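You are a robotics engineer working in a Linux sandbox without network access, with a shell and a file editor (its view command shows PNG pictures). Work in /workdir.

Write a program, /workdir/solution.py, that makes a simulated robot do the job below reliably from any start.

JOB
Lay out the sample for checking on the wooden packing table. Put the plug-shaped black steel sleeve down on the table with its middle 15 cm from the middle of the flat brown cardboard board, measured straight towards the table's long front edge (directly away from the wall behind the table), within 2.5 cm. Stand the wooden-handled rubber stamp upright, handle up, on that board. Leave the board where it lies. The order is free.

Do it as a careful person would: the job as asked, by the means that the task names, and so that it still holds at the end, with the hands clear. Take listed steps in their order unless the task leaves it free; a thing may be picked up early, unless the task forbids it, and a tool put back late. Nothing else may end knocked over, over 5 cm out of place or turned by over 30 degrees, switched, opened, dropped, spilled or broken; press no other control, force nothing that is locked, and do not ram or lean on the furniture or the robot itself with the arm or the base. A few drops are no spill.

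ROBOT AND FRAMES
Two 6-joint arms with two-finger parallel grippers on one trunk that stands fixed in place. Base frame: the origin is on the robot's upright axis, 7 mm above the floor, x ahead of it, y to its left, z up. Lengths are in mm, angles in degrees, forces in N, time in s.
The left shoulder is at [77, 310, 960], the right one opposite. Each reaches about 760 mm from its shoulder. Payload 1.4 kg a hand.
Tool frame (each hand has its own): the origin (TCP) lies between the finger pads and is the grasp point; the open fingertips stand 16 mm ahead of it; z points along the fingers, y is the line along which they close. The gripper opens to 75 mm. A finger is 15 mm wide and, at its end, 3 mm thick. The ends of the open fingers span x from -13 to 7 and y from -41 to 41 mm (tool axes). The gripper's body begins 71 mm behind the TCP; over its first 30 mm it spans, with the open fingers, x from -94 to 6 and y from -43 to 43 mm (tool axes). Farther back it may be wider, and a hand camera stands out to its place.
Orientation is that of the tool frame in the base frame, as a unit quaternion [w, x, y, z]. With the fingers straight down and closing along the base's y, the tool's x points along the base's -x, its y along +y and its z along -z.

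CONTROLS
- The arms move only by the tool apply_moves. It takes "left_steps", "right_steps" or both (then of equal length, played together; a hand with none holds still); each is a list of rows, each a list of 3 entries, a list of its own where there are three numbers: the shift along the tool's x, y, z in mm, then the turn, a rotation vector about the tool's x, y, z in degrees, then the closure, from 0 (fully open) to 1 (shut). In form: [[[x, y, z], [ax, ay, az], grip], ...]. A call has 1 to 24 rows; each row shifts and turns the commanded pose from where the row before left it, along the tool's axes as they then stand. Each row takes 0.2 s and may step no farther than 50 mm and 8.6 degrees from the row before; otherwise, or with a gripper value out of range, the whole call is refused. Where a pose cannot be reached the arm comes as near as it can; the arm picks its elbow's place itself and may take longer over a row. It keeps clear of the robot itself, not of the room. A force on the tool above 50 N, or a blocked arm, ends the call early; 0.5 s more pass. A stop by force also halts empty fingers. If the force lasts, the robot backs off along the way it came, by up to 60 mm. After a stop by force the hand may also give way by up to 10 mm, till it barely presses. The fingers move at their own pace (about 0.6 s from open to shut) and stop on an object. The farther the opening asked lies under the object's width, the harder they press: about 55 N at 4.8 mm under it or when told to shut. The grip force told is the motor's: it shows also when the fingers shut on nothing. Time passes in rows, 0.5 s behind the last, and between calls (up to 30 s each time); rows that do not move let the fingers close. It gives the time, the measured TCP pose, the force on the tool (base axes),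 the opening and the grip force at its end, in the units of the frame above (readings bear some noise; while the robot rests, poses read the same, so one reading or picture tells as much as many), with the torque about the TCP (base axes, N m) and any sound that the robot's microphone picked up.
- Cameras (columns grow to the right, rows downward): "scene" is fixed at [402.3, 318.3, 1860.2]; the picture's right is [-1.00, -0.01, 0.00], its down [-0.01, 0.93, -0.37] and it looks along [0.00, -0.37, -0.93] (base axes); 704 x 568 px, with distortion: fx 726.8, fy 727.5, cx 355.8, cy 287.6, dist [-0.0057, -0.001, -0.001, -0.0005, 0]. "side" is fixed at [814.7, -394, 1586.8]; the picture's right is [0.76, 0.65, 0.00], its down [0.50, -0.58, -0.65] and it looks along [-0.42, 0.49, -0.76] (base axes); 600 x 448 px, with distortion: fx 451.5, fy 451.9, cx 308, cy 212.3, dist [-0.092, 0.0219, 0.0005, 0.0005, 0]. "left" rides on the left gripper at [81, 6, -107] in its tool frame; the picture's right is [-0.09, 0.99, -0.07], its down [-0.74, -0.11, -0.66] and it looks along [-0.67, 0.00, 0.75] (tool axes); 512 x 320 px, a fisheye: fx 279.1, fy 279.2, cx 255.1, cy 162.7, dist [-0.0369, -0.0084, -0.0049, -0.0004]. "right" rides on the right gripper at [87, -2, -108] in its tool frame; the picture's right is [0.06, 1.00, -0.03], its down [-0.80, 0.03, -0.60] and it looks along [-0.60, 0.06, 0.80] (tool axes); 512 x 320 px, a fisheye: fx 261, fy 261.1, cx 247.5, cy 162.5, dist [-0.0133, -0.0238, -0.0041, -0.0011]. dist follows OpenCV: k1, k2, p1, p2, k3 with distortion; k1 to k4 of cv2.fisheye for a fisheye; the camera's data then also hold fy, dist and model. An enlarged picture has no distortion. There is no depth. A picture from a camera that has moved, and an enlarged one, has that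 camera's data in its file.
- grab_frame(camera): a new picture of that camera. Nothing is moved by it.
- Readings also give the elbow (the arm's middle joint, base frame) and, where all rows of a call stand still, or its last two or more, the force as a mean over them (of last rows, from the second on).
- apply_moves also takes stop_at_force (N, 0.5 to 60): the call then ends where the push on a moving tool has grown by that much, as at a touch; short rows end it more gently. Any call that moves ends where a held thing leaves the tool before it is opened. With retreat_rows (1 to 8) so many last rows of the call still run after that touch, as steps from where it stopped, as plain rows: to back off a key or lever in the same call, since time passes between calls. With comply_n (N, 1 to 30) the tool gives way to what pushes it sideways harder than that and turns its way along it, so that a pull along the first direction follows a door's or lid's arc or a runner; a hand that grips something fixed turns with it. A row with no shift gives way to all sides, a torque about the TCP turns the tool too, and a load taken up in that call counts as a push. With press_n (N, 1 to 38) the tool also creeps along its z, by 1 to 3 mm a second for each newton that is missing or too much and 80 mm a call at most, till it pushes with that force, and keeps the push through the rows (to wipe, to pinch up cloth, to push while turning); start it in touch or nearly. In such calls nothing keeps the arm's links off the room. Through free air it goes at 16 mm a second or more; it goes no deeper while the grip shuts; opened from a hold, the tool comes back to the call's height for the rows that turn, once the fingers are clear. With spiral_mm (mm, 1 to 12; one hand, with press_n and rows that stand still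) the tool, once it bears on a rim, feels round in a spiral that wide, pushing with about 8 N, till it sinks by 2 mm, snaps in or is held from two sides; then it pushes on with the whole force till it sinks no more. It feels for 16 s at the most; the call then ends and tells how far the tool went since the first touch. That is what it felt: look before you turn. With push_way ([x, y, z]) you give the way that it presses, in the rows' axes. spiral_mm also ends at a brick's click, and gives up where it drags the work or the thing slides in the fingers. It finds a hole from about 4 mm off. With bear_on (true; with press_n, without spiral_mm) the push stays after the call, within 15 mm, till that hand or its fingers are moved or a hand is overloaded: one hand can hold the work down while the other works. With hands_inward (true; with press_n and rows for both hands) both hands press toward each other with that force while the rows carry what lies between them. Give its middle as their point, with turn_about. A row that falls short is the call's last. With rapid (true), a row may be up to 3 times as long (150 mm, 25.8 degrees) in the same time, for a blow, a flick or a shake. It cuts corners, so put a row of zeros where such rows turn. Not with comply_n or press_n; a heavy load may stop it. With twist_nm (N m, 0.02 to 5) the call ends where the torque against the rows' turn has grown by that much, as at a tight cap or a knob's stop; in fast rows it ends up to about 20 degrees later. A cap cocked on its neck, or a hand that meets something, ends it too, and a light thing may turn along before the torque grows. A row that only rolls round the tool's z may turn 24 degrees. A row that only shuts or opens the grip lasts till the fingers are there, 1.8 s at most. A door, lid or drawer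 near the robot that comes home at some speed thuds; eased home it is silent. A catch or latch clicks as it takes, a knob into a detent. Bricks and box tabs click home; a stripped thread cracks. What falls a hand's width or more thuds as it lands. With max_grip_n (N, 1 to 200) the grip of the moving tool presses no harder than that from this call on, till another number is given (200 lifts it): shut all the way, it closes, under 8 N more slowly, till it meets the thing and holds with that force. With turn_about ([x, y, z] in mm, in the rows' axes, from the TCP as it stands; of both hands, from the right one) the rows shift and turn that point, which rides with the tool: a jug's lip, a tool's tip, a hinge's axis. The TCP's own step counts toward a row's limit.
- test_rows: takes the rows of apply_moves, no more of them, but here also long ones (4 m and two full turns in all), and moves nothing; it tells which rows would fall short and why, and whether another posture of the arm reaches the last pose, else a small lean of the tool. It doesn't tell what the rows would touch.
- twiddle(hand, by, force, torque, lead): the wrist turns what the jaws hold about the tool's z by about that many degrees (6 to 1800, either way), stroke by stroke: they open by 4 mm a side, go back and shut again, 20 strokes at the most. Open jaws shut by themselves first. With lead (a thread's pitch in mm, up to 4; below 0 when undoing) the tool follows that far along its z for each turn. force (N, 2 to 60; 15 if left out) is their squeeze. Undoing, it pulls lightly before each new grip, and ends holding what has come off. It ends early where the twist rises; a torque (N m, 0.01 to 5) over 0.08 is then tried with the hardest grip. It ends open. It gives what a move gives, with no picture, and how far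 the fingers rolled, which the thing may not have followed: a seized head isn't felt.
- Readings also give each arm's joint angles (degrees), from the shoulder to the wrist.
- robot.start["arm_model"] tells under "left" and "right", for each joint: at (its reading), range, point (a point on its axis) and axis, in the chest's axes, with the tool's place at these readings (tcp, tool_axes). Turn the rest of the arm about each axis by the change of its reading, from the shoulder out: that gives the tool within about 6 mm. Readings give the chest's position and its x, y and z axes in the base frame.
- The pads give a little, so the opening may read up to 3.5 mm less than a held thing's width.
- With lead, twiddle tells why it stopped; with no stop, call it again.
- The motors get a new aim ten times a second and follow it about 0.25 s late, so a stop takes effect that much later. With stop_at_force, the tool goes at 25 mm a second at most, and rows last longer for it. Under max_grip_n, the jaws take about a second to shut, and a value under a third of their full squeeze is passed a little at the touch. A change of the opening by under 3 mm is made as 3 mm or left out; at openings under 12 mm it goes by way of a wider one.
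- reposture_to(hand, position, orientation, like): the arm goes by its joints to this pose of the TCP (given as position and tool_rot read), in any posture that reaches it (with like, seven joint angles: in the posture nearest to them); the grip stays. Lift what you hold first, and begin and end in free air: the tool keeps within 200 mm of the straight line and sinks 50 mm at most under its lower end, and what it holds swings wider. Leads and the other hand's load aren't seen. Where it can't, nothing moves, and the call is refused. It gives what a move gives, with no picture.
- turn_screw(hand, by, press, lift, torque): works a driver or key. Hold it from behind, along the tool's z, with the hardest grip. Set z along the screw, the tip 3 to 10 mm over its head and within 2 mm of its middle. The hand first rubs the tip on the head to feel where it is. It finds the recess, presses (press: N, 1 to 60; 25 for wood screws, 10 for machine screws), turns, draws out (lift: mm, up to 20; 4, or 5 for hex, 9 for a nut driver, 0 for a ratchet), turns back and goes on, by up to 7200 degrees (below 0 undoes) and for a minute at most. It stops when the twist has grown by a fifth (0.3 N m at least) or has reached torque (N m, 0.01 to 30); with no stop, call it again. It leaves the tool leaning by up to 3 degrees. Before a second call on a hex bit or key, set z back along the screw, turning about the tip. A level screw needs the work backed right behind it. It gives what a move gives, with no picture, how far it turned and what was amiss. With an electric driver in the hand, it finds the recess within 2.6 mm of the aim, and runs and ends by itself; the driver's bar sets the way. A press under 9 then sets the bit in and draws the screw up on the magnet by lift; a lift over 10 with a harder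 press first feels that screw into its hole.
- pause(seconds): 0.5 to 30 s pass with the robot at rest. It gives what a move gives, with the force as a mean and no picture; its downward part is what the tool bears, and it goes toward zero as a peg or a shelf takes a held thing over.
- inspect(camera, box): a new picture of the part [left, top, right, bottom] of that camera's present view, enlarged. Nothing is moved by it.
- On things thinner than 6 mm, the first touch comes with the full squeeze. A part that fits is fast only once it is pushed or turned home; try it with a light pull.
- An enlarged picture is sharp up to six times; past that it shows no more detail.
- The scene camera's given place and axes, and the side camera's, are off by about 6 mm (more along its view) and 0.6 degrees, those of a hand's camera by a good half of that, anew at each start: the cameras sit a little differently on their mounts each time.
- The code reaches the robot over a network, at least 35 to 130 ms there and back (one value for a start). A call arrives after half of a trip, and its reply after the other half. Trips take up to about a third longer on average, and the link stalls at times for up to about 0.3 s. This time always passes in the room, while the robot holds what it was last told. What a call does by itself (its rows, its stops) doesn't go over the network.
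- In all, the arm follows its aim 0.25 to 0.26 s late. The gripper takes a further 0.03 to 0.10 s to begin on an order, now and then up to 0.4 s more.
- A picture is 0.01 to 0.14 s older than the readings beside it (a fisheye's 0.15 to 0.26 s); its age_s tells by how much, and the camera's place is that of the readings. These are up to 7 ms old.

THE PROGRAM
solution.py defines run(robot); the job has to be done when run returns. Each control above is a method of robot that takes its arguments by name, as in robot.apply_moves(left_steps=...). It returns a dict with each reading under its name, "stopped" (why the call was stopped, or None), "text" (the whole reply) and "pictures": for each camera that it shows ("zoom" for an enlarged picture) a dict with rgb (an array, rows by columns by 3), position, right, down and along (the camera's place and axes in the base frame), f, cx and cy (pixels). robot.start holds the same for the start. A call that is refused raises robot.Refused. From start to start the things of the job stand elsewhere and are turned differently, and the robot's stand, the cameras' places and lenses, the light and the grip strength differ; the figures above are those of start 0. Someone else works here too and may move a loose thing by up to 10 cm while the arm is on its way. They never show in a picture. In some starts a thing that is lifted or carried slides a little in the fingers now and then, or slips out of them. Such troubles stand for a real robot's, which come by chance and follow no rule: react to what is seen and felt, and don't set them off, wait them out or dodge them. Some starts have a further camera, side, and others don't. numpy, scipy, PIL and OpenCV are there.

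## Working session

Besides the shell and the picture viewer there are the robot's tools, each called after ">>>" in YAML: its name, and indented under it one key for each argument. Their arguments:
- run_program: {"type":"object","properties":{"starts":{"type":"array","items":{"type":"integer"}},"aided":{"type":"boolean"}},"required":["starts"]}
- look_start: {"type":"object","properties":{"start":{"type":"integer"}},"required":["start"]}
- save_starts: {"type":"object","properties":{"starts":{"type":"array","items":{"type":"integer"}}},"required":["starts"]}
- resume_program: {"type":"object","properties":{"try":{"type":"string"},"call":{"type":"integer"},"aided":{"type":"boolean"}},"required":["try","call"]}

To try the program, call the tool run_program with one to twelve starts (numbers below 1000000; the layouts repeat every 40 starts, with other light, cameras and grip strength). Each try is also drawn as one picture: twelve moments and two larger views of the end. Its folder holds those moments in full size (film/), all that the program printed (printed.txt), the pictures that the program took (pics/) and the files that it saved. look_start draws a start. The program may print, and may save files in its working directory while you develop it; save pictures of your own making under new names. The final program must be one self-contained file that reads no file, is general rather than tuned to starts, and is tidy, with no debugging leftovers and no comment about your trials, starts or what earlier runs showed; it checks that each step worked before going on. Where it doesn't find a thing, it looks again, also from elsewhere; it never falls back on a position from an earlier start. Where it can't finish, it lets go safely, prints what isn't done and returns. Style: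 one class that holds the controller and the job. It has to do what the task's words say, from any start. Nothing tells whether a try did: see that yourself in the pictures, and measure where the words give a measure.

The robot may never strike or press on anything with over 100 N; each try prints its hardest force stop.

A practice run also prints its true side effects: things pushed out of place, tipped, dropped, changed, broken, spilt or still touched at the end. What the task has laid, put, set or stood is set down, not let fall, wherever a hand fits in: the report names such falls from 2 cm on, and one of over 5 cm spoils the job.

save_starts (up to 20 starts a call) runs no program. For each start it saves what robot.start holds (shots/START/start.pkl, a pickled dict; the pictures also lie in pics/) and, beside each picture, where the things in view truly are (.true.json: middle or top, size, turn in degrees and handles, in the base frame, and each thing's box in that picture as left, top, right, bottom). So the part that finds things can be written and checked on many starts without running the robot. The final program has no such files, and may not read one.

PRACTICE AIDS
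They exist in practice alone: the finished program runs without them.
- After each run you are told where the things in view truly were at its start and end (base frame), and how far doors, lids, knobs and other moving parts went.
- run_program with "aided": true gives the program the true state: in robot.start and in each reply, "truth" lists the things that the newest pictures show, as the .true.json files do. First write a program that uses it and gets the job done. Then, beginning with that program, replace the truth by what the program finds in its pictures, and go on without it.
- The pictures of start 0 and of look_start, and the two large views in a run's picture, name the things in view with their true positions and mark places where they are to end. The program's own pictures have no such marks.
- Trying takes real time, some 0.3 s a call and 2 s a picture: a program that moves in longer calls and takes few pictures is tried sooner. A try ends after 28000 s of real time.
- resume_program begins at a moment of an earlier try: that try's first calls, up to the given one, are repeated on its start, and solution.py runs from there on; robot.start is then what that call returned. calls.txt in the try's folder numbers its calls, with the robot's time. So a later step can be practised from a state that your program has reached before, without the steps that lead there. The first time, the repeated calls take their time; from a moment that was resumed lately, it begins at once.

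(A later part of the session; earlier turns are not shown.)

```bash
cd /workdir; cat runs/005_start0/printed.txt | head -200; ls runs/005_start0
```

```text
  mv   1.0 l <module>/park 2 aim [ 272.7  447.8 1052.8] lag [ 0.2  0.7 -4.7] F [-0.4, -0.3, -4.5] gap 74.9
  mv   4.1 l park/swing 13 aim [ 235.1  300.  1085. ] lag [-1.   0.   0.2] F [-1.0, -1.6, 0.3] gap 74.9
  mv   5.1 r <module>/park 2 aim [ 280.6 -176.6 1054.7] lag [-1.1 -1.1 -4.3] F [-1.0, 0.6, -2.8] gap 74.9
  mv   8.1 r park/swing 12 aim [ 234.9 -300.  1085. ] lag [-0.8  1.   0.5] F [0.6, 0.7, 3.2] gap 74.9
 examine #1 scene board [675.8 -32.4 885. ] 0.58 -> None
 examine #2 scene board [ 759.7 -487.5  885. ] 0.33 -> None
 examine #3 scene stamp [ 416.4 -142.5  885. ] 0.69 -> ('stamp', array([ 417.1, -142.6,  885. ]), 'm0.83 s0.862')
 examine #4 scene sleeve [378.6 160.2 885. ] 0.65 -> ('sleeve', array([376.1, 158.5, 885. ]), 'm0.74 s0.905')
 examine #5 scene sleeve [ 802.1 -545.4  885. ] 0.40 -> None
 examine #6 scene sleeve [ 809.  -470.7  885. ] 0.40 -> None
 examine #7 scene sleeve [ 923.4 -386.4  885. ] 0.37 -> ('sleeve', array([ 925.2, -384.4,  885. ]), 'm0.49 s0.958')
 examine #9 side board [707.2 -75.8 885. ] 0.71 -> ('board', array([705.8, -78.3, 885. ]), 'm0.83 s0.901')
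 rescale 1.049 z 836.9
SURVEY z 837 out -174.0 (845.0, -173.0)
   stamp [ 417.8 -165.3  836.9] yaw 66 s 0.905 m 0.83 ([427.0, -167.0, 882.0], 67.0, [60.0, 31.0, 76.0], 0)
   sleeve [374.8 150.7 836.9] yaw 11 s 0.949 m 0.74 ([382.0, 149.0, 856.0], -168.0, [77.0, 23.0, 23.0], 0)
   board [720.8 -97.8 836.9] yaw 97 s 0.946 m 0.83 ([695.0, -50.0, 847.0], 97.0, [145.0, 73.0, 5.0], 0)
PLAN stamp ('right', array([58. , 20.6, 17. ,  0. ]), 'short 0 nudge 24 cost 67') 0.7s
  mv  14.1 r approach/swing 9 aim [ 334.3 -196.7  991. ] lag [-0.2 -2.2  2.3] F [0.2, -1.4, 2.1] gap 74.9
 sight #11 stamp exp [ 417.8 -165.3  836.9] -> [ 404.4 -177.1  837. ] m0.74 rot [-0.7  7.6 -2.8] tool [-32.8  -6.1 124.1] true ([427.0, -167.0], 845.0, 0) lens [-0.9  1.  -0.2]
 rescale 1.000 z 837.0
PLAN stamp ('right', array([58. , 20.6, 17. ,  0. ]), 'short 0 nudge 24 cost 67') 0.7s
  mv  16.8 r <module>/grasp 6 aim [ 367.3 -193.5  920.9] lag [-0.   2.2 -1.8] F [2.9, 4.3, 2.7] gap 74.9
 sight #12 stamp exp [ 404.4 -177.1  837. ] -> [ 411.7 -176.5  826.5] m0.70 rot [-0.7  3.9 -5.5] tool [-0.2 -5.6 68.3] true ([427.0, -167.0], 845.0, 0) lens [-0.9  1.  -0.2]
  mv  18.0 r <module>/grasp 3 aim [ 399.9 -184.9  895.5] lag [-5.8 -0.8 -6.5] F [-3.7, 0.5, 0.2] gap 74.9
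 sight #13 stamp exp [ 411.7 -176.5  826.5] -> [ 415.5 -175.9  825.3] m0.69 rot [ 0.1  0.1 -0.6] tool [-12.2  -2.3  33. ] true ([427.0, -167.0], 845.0, 0) lens [-0.9  1.  -0.2]
  mv  19.3 r grasp/settle 3 aim [ 426.  -176.3  879.4] lag [-4.1  0.1 -3.6] F [-6.0, -1.1, 2.0] gap 74.9
  mv  20.1 r grasp/settle 1 aim [ 429.6 -176.3  882.6] lag [-1.5  0.5 -0.5] F [-4.1, -0.4, -0.9] gap 74.9
  mv  20.8 r grasp/settle 1 aim [ 427.7 -176.7  880.2] lag [0.8 0.6 1.1] F [-0.3, 0.1, 1.1] gap 74.9
  mv  21.6 r grasp/settle 1 aim [ 425.5 -176.8  878.4] lag [1.5 0.8 1.4] F [1.0, 0.4, 2.2] gap 74.9
 sight #14 stamp exp [ 415.5 -175.9  825.3] -> [ 416.5 -175.4  829.4] m0.64 rot [1.3 1.5 0.8] tool [-5.5 -1.3 -0.8] true ([427.0, -167.0], 845.0, 0) lens [-0.9  1.  -0.2]
  mv  22.5 r grasp/settle 1 aim [ 427.  -177.6  881.8] lag [-0.3  0.7 -2.6] F [0.6, 1.4, -1.9] gap 74.9
  mv  23.2 r grasp/settle 1 aim [ 428.7 -177.6  885.4] lag [-2.8  0.2 -6.2] F [-0.8, -0.1, -4.8] gap 74.9
  mv  24.0 r grasp/settle 1 aim [ 431. -177.  889.] lag [-1.7  0.1 -5. ] F [-1.5, 1.2, -2.7] gap 74.9
 sight #15 stamp exp [ 416.5 -175.4  829.4] -> [ 419.5 -175.4  828. ] m0.62 rot [-0.9 -2.4  0.9] tool [-0.7  1.1  1.1] true ([427.0, -167.0], 845.0, 0) lens [-0.9  1.  -0.2]
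  mv  25.6 r <module>/grasp 4 aim [ 431. -177.  889.] lag [-1.7  0.1 -4.9] F [-0.1, 1.5, -0.9] gap 29.4
  mv  26.6 r <module>/grasp 2 aim [ 431. -177.  889.] lag [-1.7  0.1 -4.9] F [-1.1, 0.7, 1.0] gap 29.4
Trouble: the grip on the stamp isn't good
  mv  28.1 r <module>/let_go 3 aim [ 431. -177.  889.] lag [-1.7  0.1 -4.9] F [0.9, 1.9, -2.3] gap 56.3
  mv  29.5 r <module>/let_go 4 aim [ 399.3 -189.   910.2] lag [3.1 1.3 1.9] F [5.2, 3.4, -1.2] gap 56.3
  mv  30.6 r <module>/park 3 aim [ 399.3 -189.   955.2] lag [-1.8 -0.7 -4.8] F [0.1, 1.5, -4.3] gap 56.3
  mv  35.4 r park/swing 21 aim [ 234.9 -300.  1085. ] lag [ 1.   0.9 -2.8] F [-0.6, 0.6, -5.4] gap 74.2
 examine #17 scene board [689.4 -51.2 837. ] 0.60 -> None
 examine #18 scene board [ 774.6 -533.7  837. ] 0.40 -> ('board', array([ 772.9, -543.7,  837. ]), 'm0.61 s0.792')
 examine #19 scene stamp [ 418.7 -168.7  837. ] 0.77 -> ('stamp', array([ 418.8, -168.3,  837. ]), 'm0.82 s0.903')
 examine #20 scene sleeve [376.1 151.  837. ] 0.74 -> ('sleeve', array([374.8, 150.7, 837. ]), 'm0.76 s0.951')
SURVEY z 837 out -173.9 (845.0, -173.0)
   board [ 772.9 -543.7  837. ] yaw 84 s 0.792 m 0.61 ([695.0, -50.0, 847.0], 97.0, [145.0, 73.0, 5.0], 0)
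   stamp [ 418.8 -168.3  837. ] yaw 67 s 0.903 m 0.82 ([428.0, -170.0, 882.0], 67.0, [60.0, 31.0, 76.0], 0)
   sleeve [374.8 150.7 837. ] yaw 11 s 0.951 m 0.76 ([382.0, 149.0, 856.0], -168.0, [77.0, 23.0, 23.0], 0)
PLAN stamp None 0.5s
Trouble: no arm can take the stamp to its place
 examine #22 scene board [689.4 -51.2 837. ] 0.59 -> None
 examine #23 scene board [ 774.6 -533.7  837. ] 0.40 -> ('board', array([ 772.9, -543.8,  837. ]), 'm0.61 s0.790')
 examine #24 scene board [ 432.3 -149.7  837. ] 0.25 -> None
 examine #25 scene stamp [ 418.7 -168.7  837. ] 0.77 -> ('stamp', array([ 418.8, -168.2,  837. ]), 'm0.82 s0.903')
 examine #26 scene sleeve [376.1 151.  837. ] 0.74 -> ('sleeve', array([374.8, 150.7, 837. ]), 'm0.78 s0.951')
SURVEY z 837 out -173.9 (845.0, -173.0)
   board [ 772.9 -543.8  837. ] yaw 84 s 0.790 m 0.61 ([695.0, -50.0, 847.0], 97.0, [145.0, 73.0, 5.0], 0)
   stamp [ 418.8 -168.2  837. ] yaw 67 s 0.903 m 0.82 ([428.0, -170.0, 882.0], 67.0, [60.0, 31.0, 76.0], 0)
   sleeve [374.8 150.7 837. ] yaw 11 s 0.951 m 0.78 ([382.0, 149.0, 856.0], -168.0, [77.0, 23.0, 23.0], 0)
PLAN stamp None 0.5s
Trouble: no arm can take the stamp to its place
 examine #28 scene board [689.3 -49.7 837. ] 0.59 -> None
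 examine #29 scene board [ 774.6 -533.7  837. ] 0.40 -> ('board', array([ 772.9, -543.7,  837. ]), 'm0.61 s0.791')
 examine #30 scene stamp [ 418.7 -168.7  837. ] 0.78 -> ('stamp', array([ 418.8, -168.3,  837. ]), 'm0.82 s0.903')
 examine #31 scene sleeve [374.7 151.  837. ] 0.74 -> ('sleeve', array([374.8, 150.7, 837. ]), 'm0.78 s0.951')
SURVEY z 837 out -174.0 (845.0, -173.0)
   board [ 772.9 -543.7  837. ] yaw 84 s 0.791 m 0.61 ([695.0, -50.0, 847.0], 97.0, [145.0, 73.0, 5.0], 0)
   stamp [ 418.8 -168.3  837. ] yaw 67 s 0.903 m 0.82 ([428.0, -170.0, 882.0], 67.0, [60.0, 31.0, 76.0], 0)
   sleeve [374.8 150.7 837. ] yaw 11 s 0.951 m 0.78 ([382.0, 149.0, 856.0], -168.0, [77.0, 23.0, 23.0], 0)
PLAN stamp None 0.5s
Trouble: no arm can take the stamp to its place
 examine #33 scene board [689.4 -51.2 837. ] 0.60 -> None
 examine #34 scene board [ 774.6 -533.7  837. ] 0.41 -> ('board', array([ 773. , -543.8,  837. ]), 'm0.61 s0.791')
 examine #35 scene board [ 435.4 -149.7  837. ] 0.25 -> None
 examine #36 scene stamp [ 418.7 -168.7  837. ] 0.78 -> ('stamp', array([ 418.8, -168.3,  837. ]), 'm0.82 s0.903')
 examine #37 scene sleeve [376.1 151.  837. ] 0.74 -> ('sleeve', array([374.8, 150.7, 837. ]), 'm0.77 s0.951')
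SURVEY z 837 out -174.0 (845.0, -173.0)
   board [ 773.  -543.8  837. ] yaw 83 s 0.791 m 0.61 ([695.0, -50.0, 847.0], 97.0, [145.0, 73.0, 5.0], 0)
   stamp [ 418.8 -168.3  837. ] yaw 67 s 0.903 m 0.82 ([428.0, -170.0, 882.0], 67.0, [60.0, 31.0, 76.0], 0)
   sleeve [374.8 150.7 837. ] yaw 11 s 0.951 m 0.77 ([382.0, 149.0, 856.0], -168.0, [77.0, 23.0, 23.0], 0)
PLAN stamp None 0.5s
Trouble: no arm can take the stamp to its place
 examine #39 scene board [689.3 -49.7 837. ] 0.59 -> None
 examine #40 scene board [ 774.6 -533.7  837. ] 0.41 -> ('board', array([ 772.9, -543.9,  837. ]), 'm0.61 s0.790')
 examine #41 scene board [ 432.3 -151.4  837. ] 0.25 -> None
 examine #42 scene stamp [ 418.7 -168.7  837. ] 0.77 -> ('stamp', array([ 418.8, -168.3,  837. ]), 'm0.82 s0.902')
 examine #43 scene sleeve [376.1 151.  837. ] 0.74 -> ('sleeve', array([374.8, 150.7, 837. ]), 'm0.78 s0.951')
SURVEY z 837 out -174.0 (845.0, -173.0)
   board [ 772.9 -543.9  837. ] yaw 84 s 0.790 m 0.61 ([695.0, -50.0, 847.0], 97.0, [145.0, 73.0, 5.0], 0)
   stamp [ 418.8 -168.3  837. ] yaw 67 s 0.902 m 0.82 ([428.0, -170.0, 882.0], 67.0, [60.0, 31.0, 76.0], 0)
   sleeve [374.8 150.7 837. ] yaw 11 s 0.951 m 0.78 ([382.0, 149.0, 856.0], -168.0, [77.0, 23.0, 23.0], 0)
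PLAN stamp None 0.5s
Trouble: no arm can take the stamp to its place
 examine #45 scene board [689.4 -51.2 837. ] 0.59 -> None
 examine #46 scene board [ 774.6 -533.7  837. ] 0.40 -> ('board', array([ 772.9, -543.7,  837. ]), 'm0.61 s0.791')
 examine #47 scene board [ 433.9 -153.1  837. ] 0.25 -> None
 examine #48 scene stamp [ 418.7 -168.7  837. ] 0.77 -> ('stamp', array([ 418.7, -168.2,  837. ]), 'm0.82 s0.903')
 examine #49 scene sleeve [374.7 151.  837. ] 0.74 -> ('sleeve', array([374.8, 150.7, 837. ]), 'm0.77 s0.950')
SURVEY z 837 out -174.0 (845.0, -173.0)
   board [ 772.9 -543.7  837. ] yaw 84 s 0.791 m 0.61 ([695.0, -50.0, 847.0], 97.0, [145.0, 73.0, 5.0], 0)
   stamp [ 418.7 -168.2  837. ] yaw 67 s 0.903 m 0.82 ([428.0, -170.0, 882.0], 67.0, [60.0, 31.0, 76.0], 0)
   sleeve [374.8 150.7 837. ] yaw 11 s 0.950 m 0.77 ([382.0, 149.0, 856.0], -168.0, [77.0, 23.0, 23.0], 0)
PLAN stamp None 0.5s
Trouble: no arm can take the stamp to its place
 examine #51 scene board [689.4 -51.2 837. ] 0.60 -> None
 examine #52 scene board [ 774.6 -533.7  837. ] 0.41 -> ('board', array([ 772.9, -543.7,  837. ]), 'm0.61 s0.791')
 examine #53 scene stamp [ 418.7 -168.7  837. ] 0.78 -> ('stamp', array([ 418.7, -168.3,  837. ]), 'm0.82 s0.904')
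 examine #54 scene sleeve [376.1 151.  837. ] 0.74 -> ('sleeve', array([374.8, 150.7, 837. ]), 'm0.77 s0.950')
SURVEY z 837 out -174.0 (845.0, -173.0)
   board [ 772.9 -543.7  837. ] yaw 84 s 0.791 m 0.61 ([695.0, -50.0, 847.0], 97.0, [145.0, 73.0, 5.0], 0)
   stamp [ 418.7 -168.3  837. ] yaw 67 s 0.904 m 0.82 ([428.0, -170.0, 882.0], 67.0, [60.0, 31.0, 76.0], 0)
   sleeve [374.8 150.7 837. ] yaw 11 s 0.950 m 0.77 ([382.0, 149.0, 856.0], -168.0, [77.0, 23.0, 23.0], 0)
PLAN stamp None 0.5s
Trouble: no arm can take the stamp to its place
 examine #56 scene board [689.3 -49.7 837. ] 0.59 -> None
 examine #57 scene board [ 774.6 -533.7  837. ] 0.40 -> ('board', array([ 773. , -543.9,  837. ]), 'm0.62 s0.789')
 examine #58 scene board [ 433.9 -151.4  837. ] 0.25 -> None
 examine #59 scene stamp [ 418.7 -168.7  837. ] 0.78 -> ('stamp', array([ 418.7, -168.3,  837. ]), 'm0.82 s0.904')
 examine #60 scene sleeve [376.1 151.  837. ] 0.74 -> ('sleeve', array([374.8, 150.7, 837. ]), 'm0.77 s0.951')
SURVEY z 837 out -174.0 (845.0, -173.0)
   board [ 773.  -543.9  837. ] yaw 83 s 0.789 m 0.62 ([695.0, -50.0, 847.0], 97.0, [145.0, 73.0, 5.0], 0)
   stamp [ 418.7 -168.3  837. ] yaw 67 s 0.904 m 0.82 ([428.0, -170.0, 882.0], 67.0, [60.0, 31.0, 76.0], 0)
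   sleeve [374.8 150.7 837. ] yaw 11 s 0.951 m 0.77 ([382.0, 149.0, 856.0], -168.0, [77.0, 23.0, 23.0], 0)
PLAN stamp None 0.5s
Trouble: no arm can take the stamp to its place
 examine #62 scene board [689.4 -51.2 837. ] 0.60 -> None
 examine #63 scene board [ 774.6 -533.7  837. ] 0.41 -> ('board', array([ 772.9, -543.9,  837. ]), 'm0.61 s0.790')
 examine #64 scene board [ 435.3 -148.   837. ] 0.25 -> None
 examine #65 scene stamp [ 418.7 -168.7  837. ] 0.77 -> ('stamp', array([ 418.6, -168.3,  837. ]), 'm0.83 s0.904')
 examine #66 scene sleeve [376.1 151.  837. ] 0.74 -> ('sleeve', array([374.8, 150.7, 837. ]), 'm0.76 s0.950')
SURVEY z 837 out -173.9 (845.0, -173.0)
   board [ 772.9 -543.9  837. ] yaw 84 s 0.790 m 0.61 ([695.0, -50.0, 847.0], 97.0, [145.0, 73.0, 5.0], 0)
   stamp [ 418.6 -168.3  837. ] yaw 67 s 0.904 m 0.83 ([428.0, -170.0, 882.0], 67.0, [60.0, 31.0, 76.0], 0)
   sleeve [374.8 150.7 837. ] yaw 11 s 0.950 m 0.76 ([382.0, 149.0, 856.0], -168.0, [77.0, 23.0, 23.0], 0)
PLAN stamp None 0.5s
Trouble: no arm can take the stamp to its place
 examine #68 scene board [689.3 -49.7 837. ] 0.59 -> None
 examine #69 scene board [ 774.6 -533.7  837. ] 0.41 -> ('board', array([ 773. , -543.8,  837. ]), 'm0.61 s0.789')
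 examine #70 scene stamp [ 418.7 -168.7  837. ] 0.78 -> ('stamp', array([ 418.8, -168.2,  837. ]), 'm0.82 s0.904')
 examine #71 scene sleeve [376.1 151.  837. ] 0.74 -> ('sleeve', array([374.8, 150.7, 837. ]), 'm0.76 s0.950')
SURVEY z 837 out -174.0 (845.0, -173.0)
   board [ 773.  -543.8  837. ] yaw 83 s 0.789 m 0.61 ([695.0, -50.0, 847.0], 97.0, [145.0, 73.0, 5.0], 0)
   stamp [ 418.8 -168.2  837. ] yaw 67 s 0.904 m 0.82 ([428.0, -170.0, 882.0], 67.0, [60.0, 31.0, 76.0], 0)
   sleeve [374.8 150.7 837. ] yaw 11 s 0.950 m 0.76 ([382.0, 149.0, 856.0], -168.0, [77.0, 23.0, 23.0], 0)
PLAN stamp None 0.5s
Trouble: no arm can take the stamp to its place
 examine #73 scene board [689.4 -51.2 837. ] 0.59 -> None
 examine #74 scene board [ 774.6 -533.7  837. ] 0.40 -> ('board', array([ 772.9, -543.8,  837. ]), 'm0.61 s0.792')
 examine #75 scene board [ 430.7 -148.   837. ] 0.25 -> None
 examine #76 scene stamp [ 418.7 -168.7  837. ] 0.77 -> ('stamp', array([ 418.8, -168.3,  837. ]), 'm0.82 s0.903')
 examine #77 scene sleeve [376.1 151.  837. ] 0.74 -> ('sleeve', array([374.8, 150.7, 837. ]), 'm0.77 s0.951')
SURVEY z 837 out -174.0 (845.0, -173.0)
   board [ 772.9 -543.8  837. ] yaw 84 s 0.792 m 0.61 ([695.0, -50.0, 847.0], 97.0, [145.0, 73.0, 5.0], 0)
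   stamp [ 418.8 -168.3  837. ] yaw 67 s 0.903 m 0.82 ([428.0, -170.0, 882.0], 67.0, [60.0, 31.0, 76.0], 0)
   sleeve [374.8 150.7 837. ] yaw 11 s 0.951 m 0.77 ([382.0, 149.0, 856.0], -168.0, [77.0, 23.0, 23.0], 0)
PLAN stamp None 0.5s
Trouble: no arm can take the stamp to its place
 examine #79 scene board [689.4 -51.2 837. ] 0.60 -> None
 examine #80 scene board [ 774.6 -533.7  837. ] 0.41 -> ('board', array([ 773. , -543.9,  837. ]), 'm0.61 s0.790')
 examine #81 scene board [ 432.4 -153.1  837. ] 0.25 -> None
 examine #82 scene stamp [ 418.7 -168.7  837. ] 0.77 -> ('stamp', array([ 418.7, -168.3,  837. ]), 'm0.82 s0.904')
 examine #83 scene sleeve [376.1 151.  837. ] 0.74 -> ('sleeve', array([374.8, 150.7, 837. ]), 'm0.77 s0.951')
SURVEY z 837 out -174.0 (845.0, -173.0)
   board [ 773.  -543.9  837. ] yaw 83 s 0.790 m 0.61 ([695.0, -50.0, 847.0], 97.0, [145.0, 73.0, 5.0], 0)
   stamp [ 418.7 -168.3  837. ] yaw 67 s 0.904 m 0.82 ([428.0, -170.0, 882.0], 67.0, [60.0, 31.0, 76.0], 0)
   sleeve [374.8 150.7 837. ] yaw 11 s 0.951 m 0.77 ([382.0, 149.0, 856.0], -168.0, [77.0, 23.0, 23.0], 0)
Not done: stamp, sleeve
                                                                                                                                                                                                                                                                                                                                                                                                                                                                                                                                                                                                                                                                                                                                                                                                                                                                                                                                                                                                                                                                                                                                                                                                                                                                                                                      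                                                                                                                                                                                                                                                                                                                                                                                                                                                                                                                                                                                                                                                                                                                                                                                                                                                                                                                                                                                                                                                                                                                                                                                                                                                                                                                                                                                  .
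calls.txt
film
film.png
log.pkl
pics
printed.txt
solution.py
```

```bash
cd /workdir/dev; cat p1_head.py p2_vision.py
```

```text
"""Stand the rubber stamp on the cardboard board and lay the steel sleeve 15 cm in front of it.

Things are found by fitting their outlines to the pictures. A fixed camera gives the layout, the
hand's camera guides each grasp, and a thing is let go only when the table is felt to bear it.
Lengths are in mm; angles are in radians unless a name or a comment says degrees.
"""
from functools import lru_cache
from types import SimpleNamespace

import cv2
import numpy as np
from scipy import ndimage
from scipy.optimize import least_squares
from scipy.spatial.transform import Rotation

UP = np.array([0.0, 0.0, 1.0])


# ---------------------------------------------------------------- geometry

def unit(v):
    v = np.asarray(v, float)
    return v / (np.linalg.norm(v, axis=-1, keepdims=True) + 1e-12)


def norm(v):
    return np.linalg.norm(v, axis=-1)


def turn(vector):
    """The rotation matrix of a rotation vector."""
    return cv2.Rodrigues(np.asarray(vector, float))[0]


def turn_vector(matrix):
    return Rotation.from_matrix(matrix).as_rotvec()


def heading(v):
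    return np.arctan2(v[1], v[0])


def wrap(angle):
    return (angle + np.pi) % (2 * np.pi) - np.pi


def changed(record, **fields):
    return SimpleNamespace(**{**vars(record), **fields})


def ring(radius, z, count=20):
    a = np.linspace(0, 2 * np.pi, count, endpoint=False)
    return np.c_[radius * np.cos(a), radius * np.sin(a), np.full(count, float(z))]


def lathe(*profile):
    """Points on a body of revolution about z, from (radius, height) pairs."""
    return np.vstack([ring(radius, z) for radius, z in profile])


def block(length, width, bottom, top, bevel=0.0):
    """The corners of a box with bevelled edges."""
    half = np.array([length, width, top - bottom]) / 2
    signs = np.array([[x, y, z] for x in (-1, 1) for y in (-1, 1) for z in (-1, 1)])
    corners = [signs * (half - bevel * (1 - axis)) for axis in np.eye(3)]
    return np.vstack(corners) + UP * (top + bottom) / 2


def laid_down(points, middle, height, slope=0.0):
    """Tips an upright body over, so that its axis runs along x and rises by slope."""
    return (points - UP * middle) @ turn([0, np.pi / 2 - slope, 0]).T + UP * height


# ---------------------------------------------------------------- the things

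# Nominal shapes, as convex parts over an origin on the table. Their scale is measured.
TABLE_HEIGHT = 885.0
BOARD_SIZE = np.array([150.0, 75.0, 5.0])
KNOB = np.array([0.0, 0.0, 63.0])
STAMP_PARTS = [block(58, 28, 0, 4), block(62, 31.6, 3.5, 19, 2),
               lathe((8, 19), (6.6, 37)),
               lathe((6.6, 37), (12.2, 54), (13.8, 60), (14.1, 64), (13, 69), (9, 73.5), (0, 78))]


def fallen_stamp(spin, height, slope):
    """The stamp lying on its knob and on one side of its block."""
    parts = [laid_down(part @ turn(UP * spin).T, 39, height, slope) for part in STAMP_PARTS]
    return SimpleNamespace(kind="stamp", parts=parts, grip=laid_down(KNOB, 39, height, slope),
                           width=28, period=2 * np.pi, slope=slope)


SHAPES = {
    "board": SimpleNamespace(kind="board", parts=[block(*BOARD_SIZE[:2], 0, BOARD_SIZE[2])],
                             period=np.pi),
    "sleeve": SimpleNamespace(kind="sleeve", parts=[laid_down(lathe((12, 0), (12, 80)), 40, 12)],
                              grip=UP * 12, width=24, period=np.pi),
    "stamp": SimpleNamespace(kind="stamp", parts=STAMP_PARTS, grip=KNOB, width=28, period=np.pi),
    "stamp on its side": fallen_stamp(np.pi / 2, 15.0, -0.03),
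    "stamp on its end": fallen_stamp(0.0, 22.5, 0.35),
}
KINDS = ("board", "stamp", "sleeve")


def make_thing(shape, position, yaw=0.0, scale=1.0):
    return SimpleNamespace(shape=shape, kind=SHAPES[shape].kind, pos=np.array(position, float),
                           rot=turn(UP * yaw), scale=scale, match=0.0)


def placed(thing, points):
    """Points of a thing's shape, in the base frame."""
    return thing.pos + thing.scale * np.asarray(points) @ thing.rot.T


def grip_point(thing):
    return placed(thing, SHAPES[thing.shape].grip)


# ---------------------------------------------------------------- cameras

def make_view(picture):
    """A picture with its camera. Its tone is log brightness, log red/green and log green/blue."""
    rgb = cv2.GaussianBlur(np.asarray(picture["rgb"], np.float32), (0, 0), 0.65)
    red, green, blue = np.moveaxis(np.log(rgb + 4), 2, 0)
    return SimpleNamespace(
        tone=np.dstack([(red + green + blue) / 3, red - green, green - blue]),
        hidden=np.zeros(red.shape, bool), size=np.array(red.shape[::-1]),
        pos=np.array(picture["position"], float),
        axes=np.array([picture["right"], picture["down"], picture["along"]], float).T,
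        focal=np.array([picture["f"], picture.get("fy", picture["f"])], float),
        centre=np.array([picture["cx"], picture["cy"]], float),
        dist=np.array(picture.get("dist", np.zeros(5)), float),
        fisheye=picture.get("model") == "fisheye")


def project(view, points):
    x, y, z = ((np.atleast_2d(points) - view.pos) @ view.axes).T
    if view.fisheye:
        r = np.hypot(x, y) + 1e-9
        a = np.minimum(np.arctan2(r, z), 1.4)
        gain = a * np.polyval([*view.dist[::-1], 1], a * a) / r
        return np.c_[x * gain, y * gain] * view.focal + view.centre
    k1, k2, p1, p2, k3 = view.dist
    x, y = np.clip([x, y] / np.maximum(z, 1), -1.5, 1.5)
    r2 = x * x + y * y
    gain = 1 + r2 * (k1 + r2 * (k2 + r2 * k3)) + 2 * (p1 * y + p2 * x)
    return np.c_[x * gain + p2 * r2, y * gain + p1 * r2] * view.focal + view.centre


def on_level(view, pixels, z):
    """Where the rays of these pixels meet the level z; very far off if they don't."""
    flat = ((np.atleast_2d(pixels) - view.centre) / view.focal).reshape(-1, 1, 2)
    undistort = cv2.fisheye.undistortPoints if view.fisheye else cv2.undistortPoints
    flat = undistort(flat, np.eye(3), view.dist)[:, 0]
    rays = np.c_[flat, np.ones(len(flat))] @ view.axes.T
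    return view.pos + rays * ((z - view.pos[2]) / np.minimum(rays[:, 2], -1e-3))[:, None]


def pixels_per_mm(view, point):
    return view.focal[0] / norm(point - view.pos)


def in_picture(view, pixels, margin=1):
    return np.all((pixels >= margin) & (pixels <= view.size - 1 - margin), axis=-1)


def sample(image, pixels):
    grid = np.asarray(pixels, np.float32)
    return cv2.remap(np.asarray(image, np.float32), grid.reshape(len(grid), -1, 2), None,
                     cv2.INTER_LINEAR, borderMode=cv2.BORDER_REPLICATE)


def visible(view, pixels):
    return in_picture(view, pixels) & (sample(view.hidden, pixels)[:, 0] < 0.01)


# ---------------------------------------------------------------- the table

def wood_mask(view):
    """The largest patch of warm, bright colour."""
    tone = cv2.GaussianBlur(view.tone, (0, 0), 1.0)
    warmth = tone[..., 1] + tone[..., 2] + 0.15 * tone[..., 0]
    warm = (warmth > np.percentile(warmth[~view.hidden], 88) - 0.23) & ~view.hidden
    warm &= tone[..., 0] > np.median(tone[..., 0][warm]) - 0.7
    labels, count = ndimage.label(ndimage.binary_opening(warm, iterations=2))
    return labels == 1 + np.argmax(np.bincount(labels.ravel(), minlength=count + 2)[1:])


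def front_edge(view, wood, z):
    """The table's longest edge that faces the robot: a point on it and its outward direction."""
    contours = cv2.findContours(wood.astype(np.uint8), cv2.RETR_EXTERNAL, cv2.CHAIN_APPROX_NONE)[0]
    if not contours:
        return None
    rim = max(contours, key=len)[:, 0]
    rim = rim[in_picture(view, rim, 4)]
    if len(rim) < 100:
        return None
    points = on_level(view, rim, z)
    inner = on_level(view, np.argwhere(wood)[::97, ::-1], z)
    best, longest = None, 12
    for a, b in zip(points[::5], np.roll(points, 60, axis=0)[::5]):
        out = unit(np.cross(b - a, UP))
        for tolerance in (8, 5, 4):
            near = points[np.abs((points - a) @ out) < tolerance]
            if len(near) < 3:
                break
            a = near.mean(axis=0)
            out = np.r_[np.linalg.eigh(np.cov(near[:, :2].T))[1][:, 0], 0]
        out = -out * np.sign(a @ out)
        length = len(np.unique(near @ np.cross(out, UP) // 20))
        if length > longest and np.mean((inner - a) @ out > 10) < 0.03:
            best, longest = SimpleNamespace(point=a, out=out), length
    return best


# ---------------------------------------------------------------- finding things

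def likeness(kind, tint, density):
    """Each pixel's look: 0 like the table, 1 like the thing. tint is its tone less the table's."""
    light, red, yellow = np.moveaxis(tint, -1, 0)
    if kind == "sleeve":
        glint = 2 * int(4.5 * density + 0.5) + 1
        disc = cv2.getStructuringElement(cv2.MORPH_ELLIPSE, (glint, glint))
        like = (1 - np.exp(cv2.morphologyEx(light, cv2.MORPH_OPEN, disc))) / 0.55 - 0.35
    elif kind == "stamp":
        like = np.minimum((red + 0.3 * yellow) / 0.22, 3 * (light + 1.7))
    else:
        like = (0.5 * red + yellow - 0.15 * np.maximum(light, -0.3)) / 0.18
        like = np.minimum.reduce([like, 4 * (light + 1.1), 12 * (red + 0.09), 6 * (0.65 - yellow)])
    return np.clip(like, -0.7, 1.7).astype(np.float32)


def decided(like):
    """The likeness pushed towards 0 or 1."""
    return 0.5 + 0.5 * np.tanh((like - 0.53) / 0.22)


def likeness_near(view, thing, edge):
    """The likeness, judged against the colour of the table round the thing."""
    radii = (95, 110, 125) if thing.kind == "board" else (55, 75, 95, 115)
    around = thing.pos + np.vstack([ring(radius, 0, 60) for radius in radii])
    pixels = project(view, around[(around - edge.point) @ edge.out < -15])
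    pixels = pixels[visible(view, pixels)] if len(pixels) else pixels
    if len(pixels) < 8:
        return np.zeros(view.hidden.shape, np.float32)
    tones = sample(view.tone, pixels)[:, 0]
    tones = tones[tones[:, 0] > np.percentile(tones[:, 0], 75) - 0.35]
    return likeness(thing.kind, view.tone - np.median(tones, axis=0), pixels_per_mm(view, thing.pos))


def silhouette(view, parts, corner, size):
    """The convex parts, drawn into a window of the picture."""
    mask = np.zeros((size[1], size[0]), np.uint8)
    for part in parts:
        hull = cv2.convexHull(np.round((project(view, part) - corner) * 8).astype(np.int32))
        cv2.fillConvexPoly(mask, hull, 1, shift=3)
    return mask


def stencil(view, thing, margin):
    """The thing's silhouette in a window just round it, and that window's corner."""
    parts = [placed(thing, part) for part in SHAPES[thing.shape].parts]
    pixels = project(view, np.vstack(parts))
    corner = np.floor(pixels.min(axis=0)).astype(int) - margin
    size = np.ceil(pixels.max(axis=0)).astype(int) + margin + 1 - corner
    return silhouette(view, parts, corner, size), corner


def slide(view, like, thing, reach):
    """Shifts the silhouette, by up to reach, to where it stands out most from its surroundings.

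    Gives that contrast, from 0 to 1, and the shift in pixels.
    """
    density = pixels_per_mm(view, thing.pos)
    band, span = max(3, int(6 * density)), int(reach * density)
    inside, corner = stencil(view, thing, band)
    outside = cv2.dilate(inside, np.ones((2 * band + 1,) * 2, np.uint8)) - inside
    kernel = (inside / max(inside.sum(), 1) - outside / max(outside.sum(), 1)).astype(np.float32)
    shift, size = np.c_[np.eye(2), span - corner], np.add(inside.shape[::-1], 2 * span).tolist()
    unseen = cv2.warpAffine(view.hidden.view(np.uint8), shift, size, borderValue=1)
    window = np.where(unseen, 0.25, decided(cv2.warpAffine(like, shift, size))).astype(np.float32)
    _, contrast, _, at = cv2.minMaxLoc(cv2.matchTemplate(window, kernel, cv2.TM_CCORR))
    return contrast, np.array(at) - span


def outline(view, thing):
    """Points of the shape that lie on its outline in this view, and their outward directions."""
    mask, corner = stencil(view, thing, 4)
    spacing = max(1.5, 2 * pixels_per_mm(view, thing.pos))
    points, normals = [], []
    for part in SHAPES[thing.shape].parts:
        pixels = project(view, placed(thing, part))
        hull = cv2.convexHull(pixels.astype(np.float32), returnPoints=False).ravel()
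        hull = np.r_[hull, hull[0]]
        sides = np.diff(pixels[hull], axis=0)
        along = np.r_[0, np.cumsum(norm(sides))]
        at = np.arange(spacing / 2, along[-1], spacing)
        points.append(np.array([np.interp(at, along, column) for column in part[hull].T]).T)
        normals.append(unit(sides[np.searchsorted(along, at) - 1, ::-1] * [1, -1]))
    points, normals = np.vstack(points), np.vstack(normals)
    pixels = project(view, placed(thing, points))
    outer = sample(mask, pixels + 2 * normals - corner)[:, 0] < 0.3
    return points[outer], normals[outer]


def find_edges(view, like, pixels, normals, reach):
    """Along each normal, the offset of the best step from the thing to what lies behind it."""
    span, depth = int(np.ceil(reach)), 4
    steps = np.arange(-span - depth, span + depth + 1)
    lines = pixels[:, None] + normals[:, None] * steps[:, None]
    tone = sample(view.tone, lines)
    tone[..., 0] = np.exp(tone[..., 0] - tone[..., 0].max(axis=1, keepdims=True))
    sharp = norm(np.gradient(tone * [1, 3, 2], axis=1))
    drop = ndimage.correlate1d(sample(like, lines), np.sign(np.arange(depth, -depth - 1, -1)) / depth)
    score = (np.clip(drop - 0.1, 0, 1) * sharp / (sharp + 0.1))[:, depth - 1:1 - depth]
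    steps = steps[depth - 1:1 - depth]
    best = 1 + np.argmax((score * np.exp(-0.4 * (steps / reach) ** 2))[:, 1:-1], axis=1)
    left, peak, right = (score[np.arange(len(best)), best + i] for i in (-1, 0, 1))
    fine = np.clip((right - left) / (2 * np.maximum(2 * peak - left - right, 1e-6)), -0.5, 0.5)
    return steps[best] + fine, np.clip(peak / 0.15, 0, 1)


def fit_outline(view, like, thing, leeway):
    """Draws the thing's outline onto the edges in the picture.

    leeway is how far its place (3), turn (3) and scale (1) may be expected to change. The result's
    match is the share of the outline that lies on an edge.
    """
    density = pixels_per_mm(view, thing.pos)

    def varied(x):
        d = x * leeway
        return changed(thing, pos=thing.pos + d[:3], rot=turn(d[3:6]) @ thing.rot,
                       scale=thing.scale * np.exp(d[6]))

    x = np.zeros(7)
    for reach in (9, 7, 5, 3.5, 2.5, 2.5):
        points, normals = outline(view, varied(x))
        pixels = project(view, placed(varied(x), points))
        seen = visible(view, pixels)
        if seen.sum() < max(12, 0.4 * len(seen)):
            return changed(thing, match=0.0)
        points, normals, pixels = points[seen], normals[seen], pixels[seen]
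        offsets, weights = find_edges(view, like, pixels, normals, max(2.5, reach * density))

        def misses(x):
            moved = project(view, placed(varied(x), points)) - pixels
            return np.sum(moved * normals, axis=1) - offsets

        x = least_squares(lambda x: np.r_[weights * misses(x), x], x, loss="cauchy",
                          f_scale=max(1.0, reach * density / 4), max_nfev=8).x
    on_edge = np.abs(misses(x)) < max(1.2, 1.3 * density)
    return changed(varied(x), match=float(np.mean(on_edge * weights)))


def best_posture(view, like, kind, position, scale, reach):
    """For each way a thing can rest, its best place and yaw near position; the clearest first."""
    found = []
    for name, shape in SHAPES.items():
        if shape.kind != kind:
            continue
        guesses = [make_thing(name, position, yaw, scale)
                   for yaw in np.arange(0, shape.period, np.pi / 14)]
        results = [slide(view, like, guess, reach) for guess in guesses]
        best = int(np.argmax([contrast for contrast, _ in results]))
        contrast, shift = results[best]
        spot = on_level(view, project(view, position) + shift, position[2])[0]
        found.append(changed(guesses[best], pos=spot, match=contrast))
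    return sorted(found, key=lambda thing: -thing.match)


def candidates(view, wood, edge, kind, scale):
    """The places on the table that look most like the thing."""
    z = edge.point[2]
    tone = np.where(wood[..., None], view.tone, np.median(view.tone[wood], axis=0))
    small = cv2.resize(tone, None, fx=1 / 12, fy=1 / 12, interpolation=cv2.INTER_AREA)
    table = cv2.resize(ndimage.median_filter(small, (17, 17, 1)), tuple(view.size.tolist()))
    density = view.focal[0] / (view.pos[2] - z)
    like = likeness(kind, view.tone - table, density)
    top = np.zeros(wood.shape, np.uint8)
    cv2.fillConvexPoly(top, cv2.convexHull(cv2.findNonZero(wood.astype(np.uint8))), 1)
    view = changed(view, hidden=view.hidden | (top == 0))
    marks = np.where(view.hidden, 0.25, decided(like)).astype(np.float32)
    if kind != "board":
        marks = cv2.morphologyEx(marks, cv2.MORPH_TOPHAT, np.ones((int(55 * density),) * 2, np.uint8))
    blur = (25 if kind == "board" else 12) * density
    blobs = cv2.GaussianBlur(marks, (0, 0), blur) - cv2.GaussianBlur(marks, (0, 0), 3 * blur)
    peaks = np.argwhere((blobs == ndimage.maximum_filter(blobs, int(3 * blur))) & (blobs > 0.12))
    found = []
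    for peak in sorted(peaks, key=lambda at: -blobs[tuple(at)])[:8]:
        spot = on_level(view, peak[::-1], z)[0]
        if norm(spot[:2]) < 1500 and (spot - edge.point) @ edge.out < 40:
            found.append(best_posture(view, like, kind, spot, scale, 45)[0])
    return sorted((thing for thing in found if thing.match > 0.25), key=lambda thing: -thing.match)


def measure(view, guess, edge):
    """Fits a thing that rests on the table near the guess; None if it isn't there."""
    like = likeness_near(view, guess, edge)
    fits = []
    for start in best_posture(view, like, guess.kind, guess.pos, guess.scale, 40):
        thing = fit_outline(view, like, start, np.array([10, 10, 0, 0, 0, 0.2, 0.08]))
        contrast = slide(view, like, thing, 0)[0]
        if thing.match > 0.45 and contrast > 0.35 and abs(np.log(thing.scale / guess.scale)) < 0.2:
            fits.append(changed(thing, match=(thing.match + contrast) / 2))
    return max(fits, key=lambda thing: thing.match, default=None)
```

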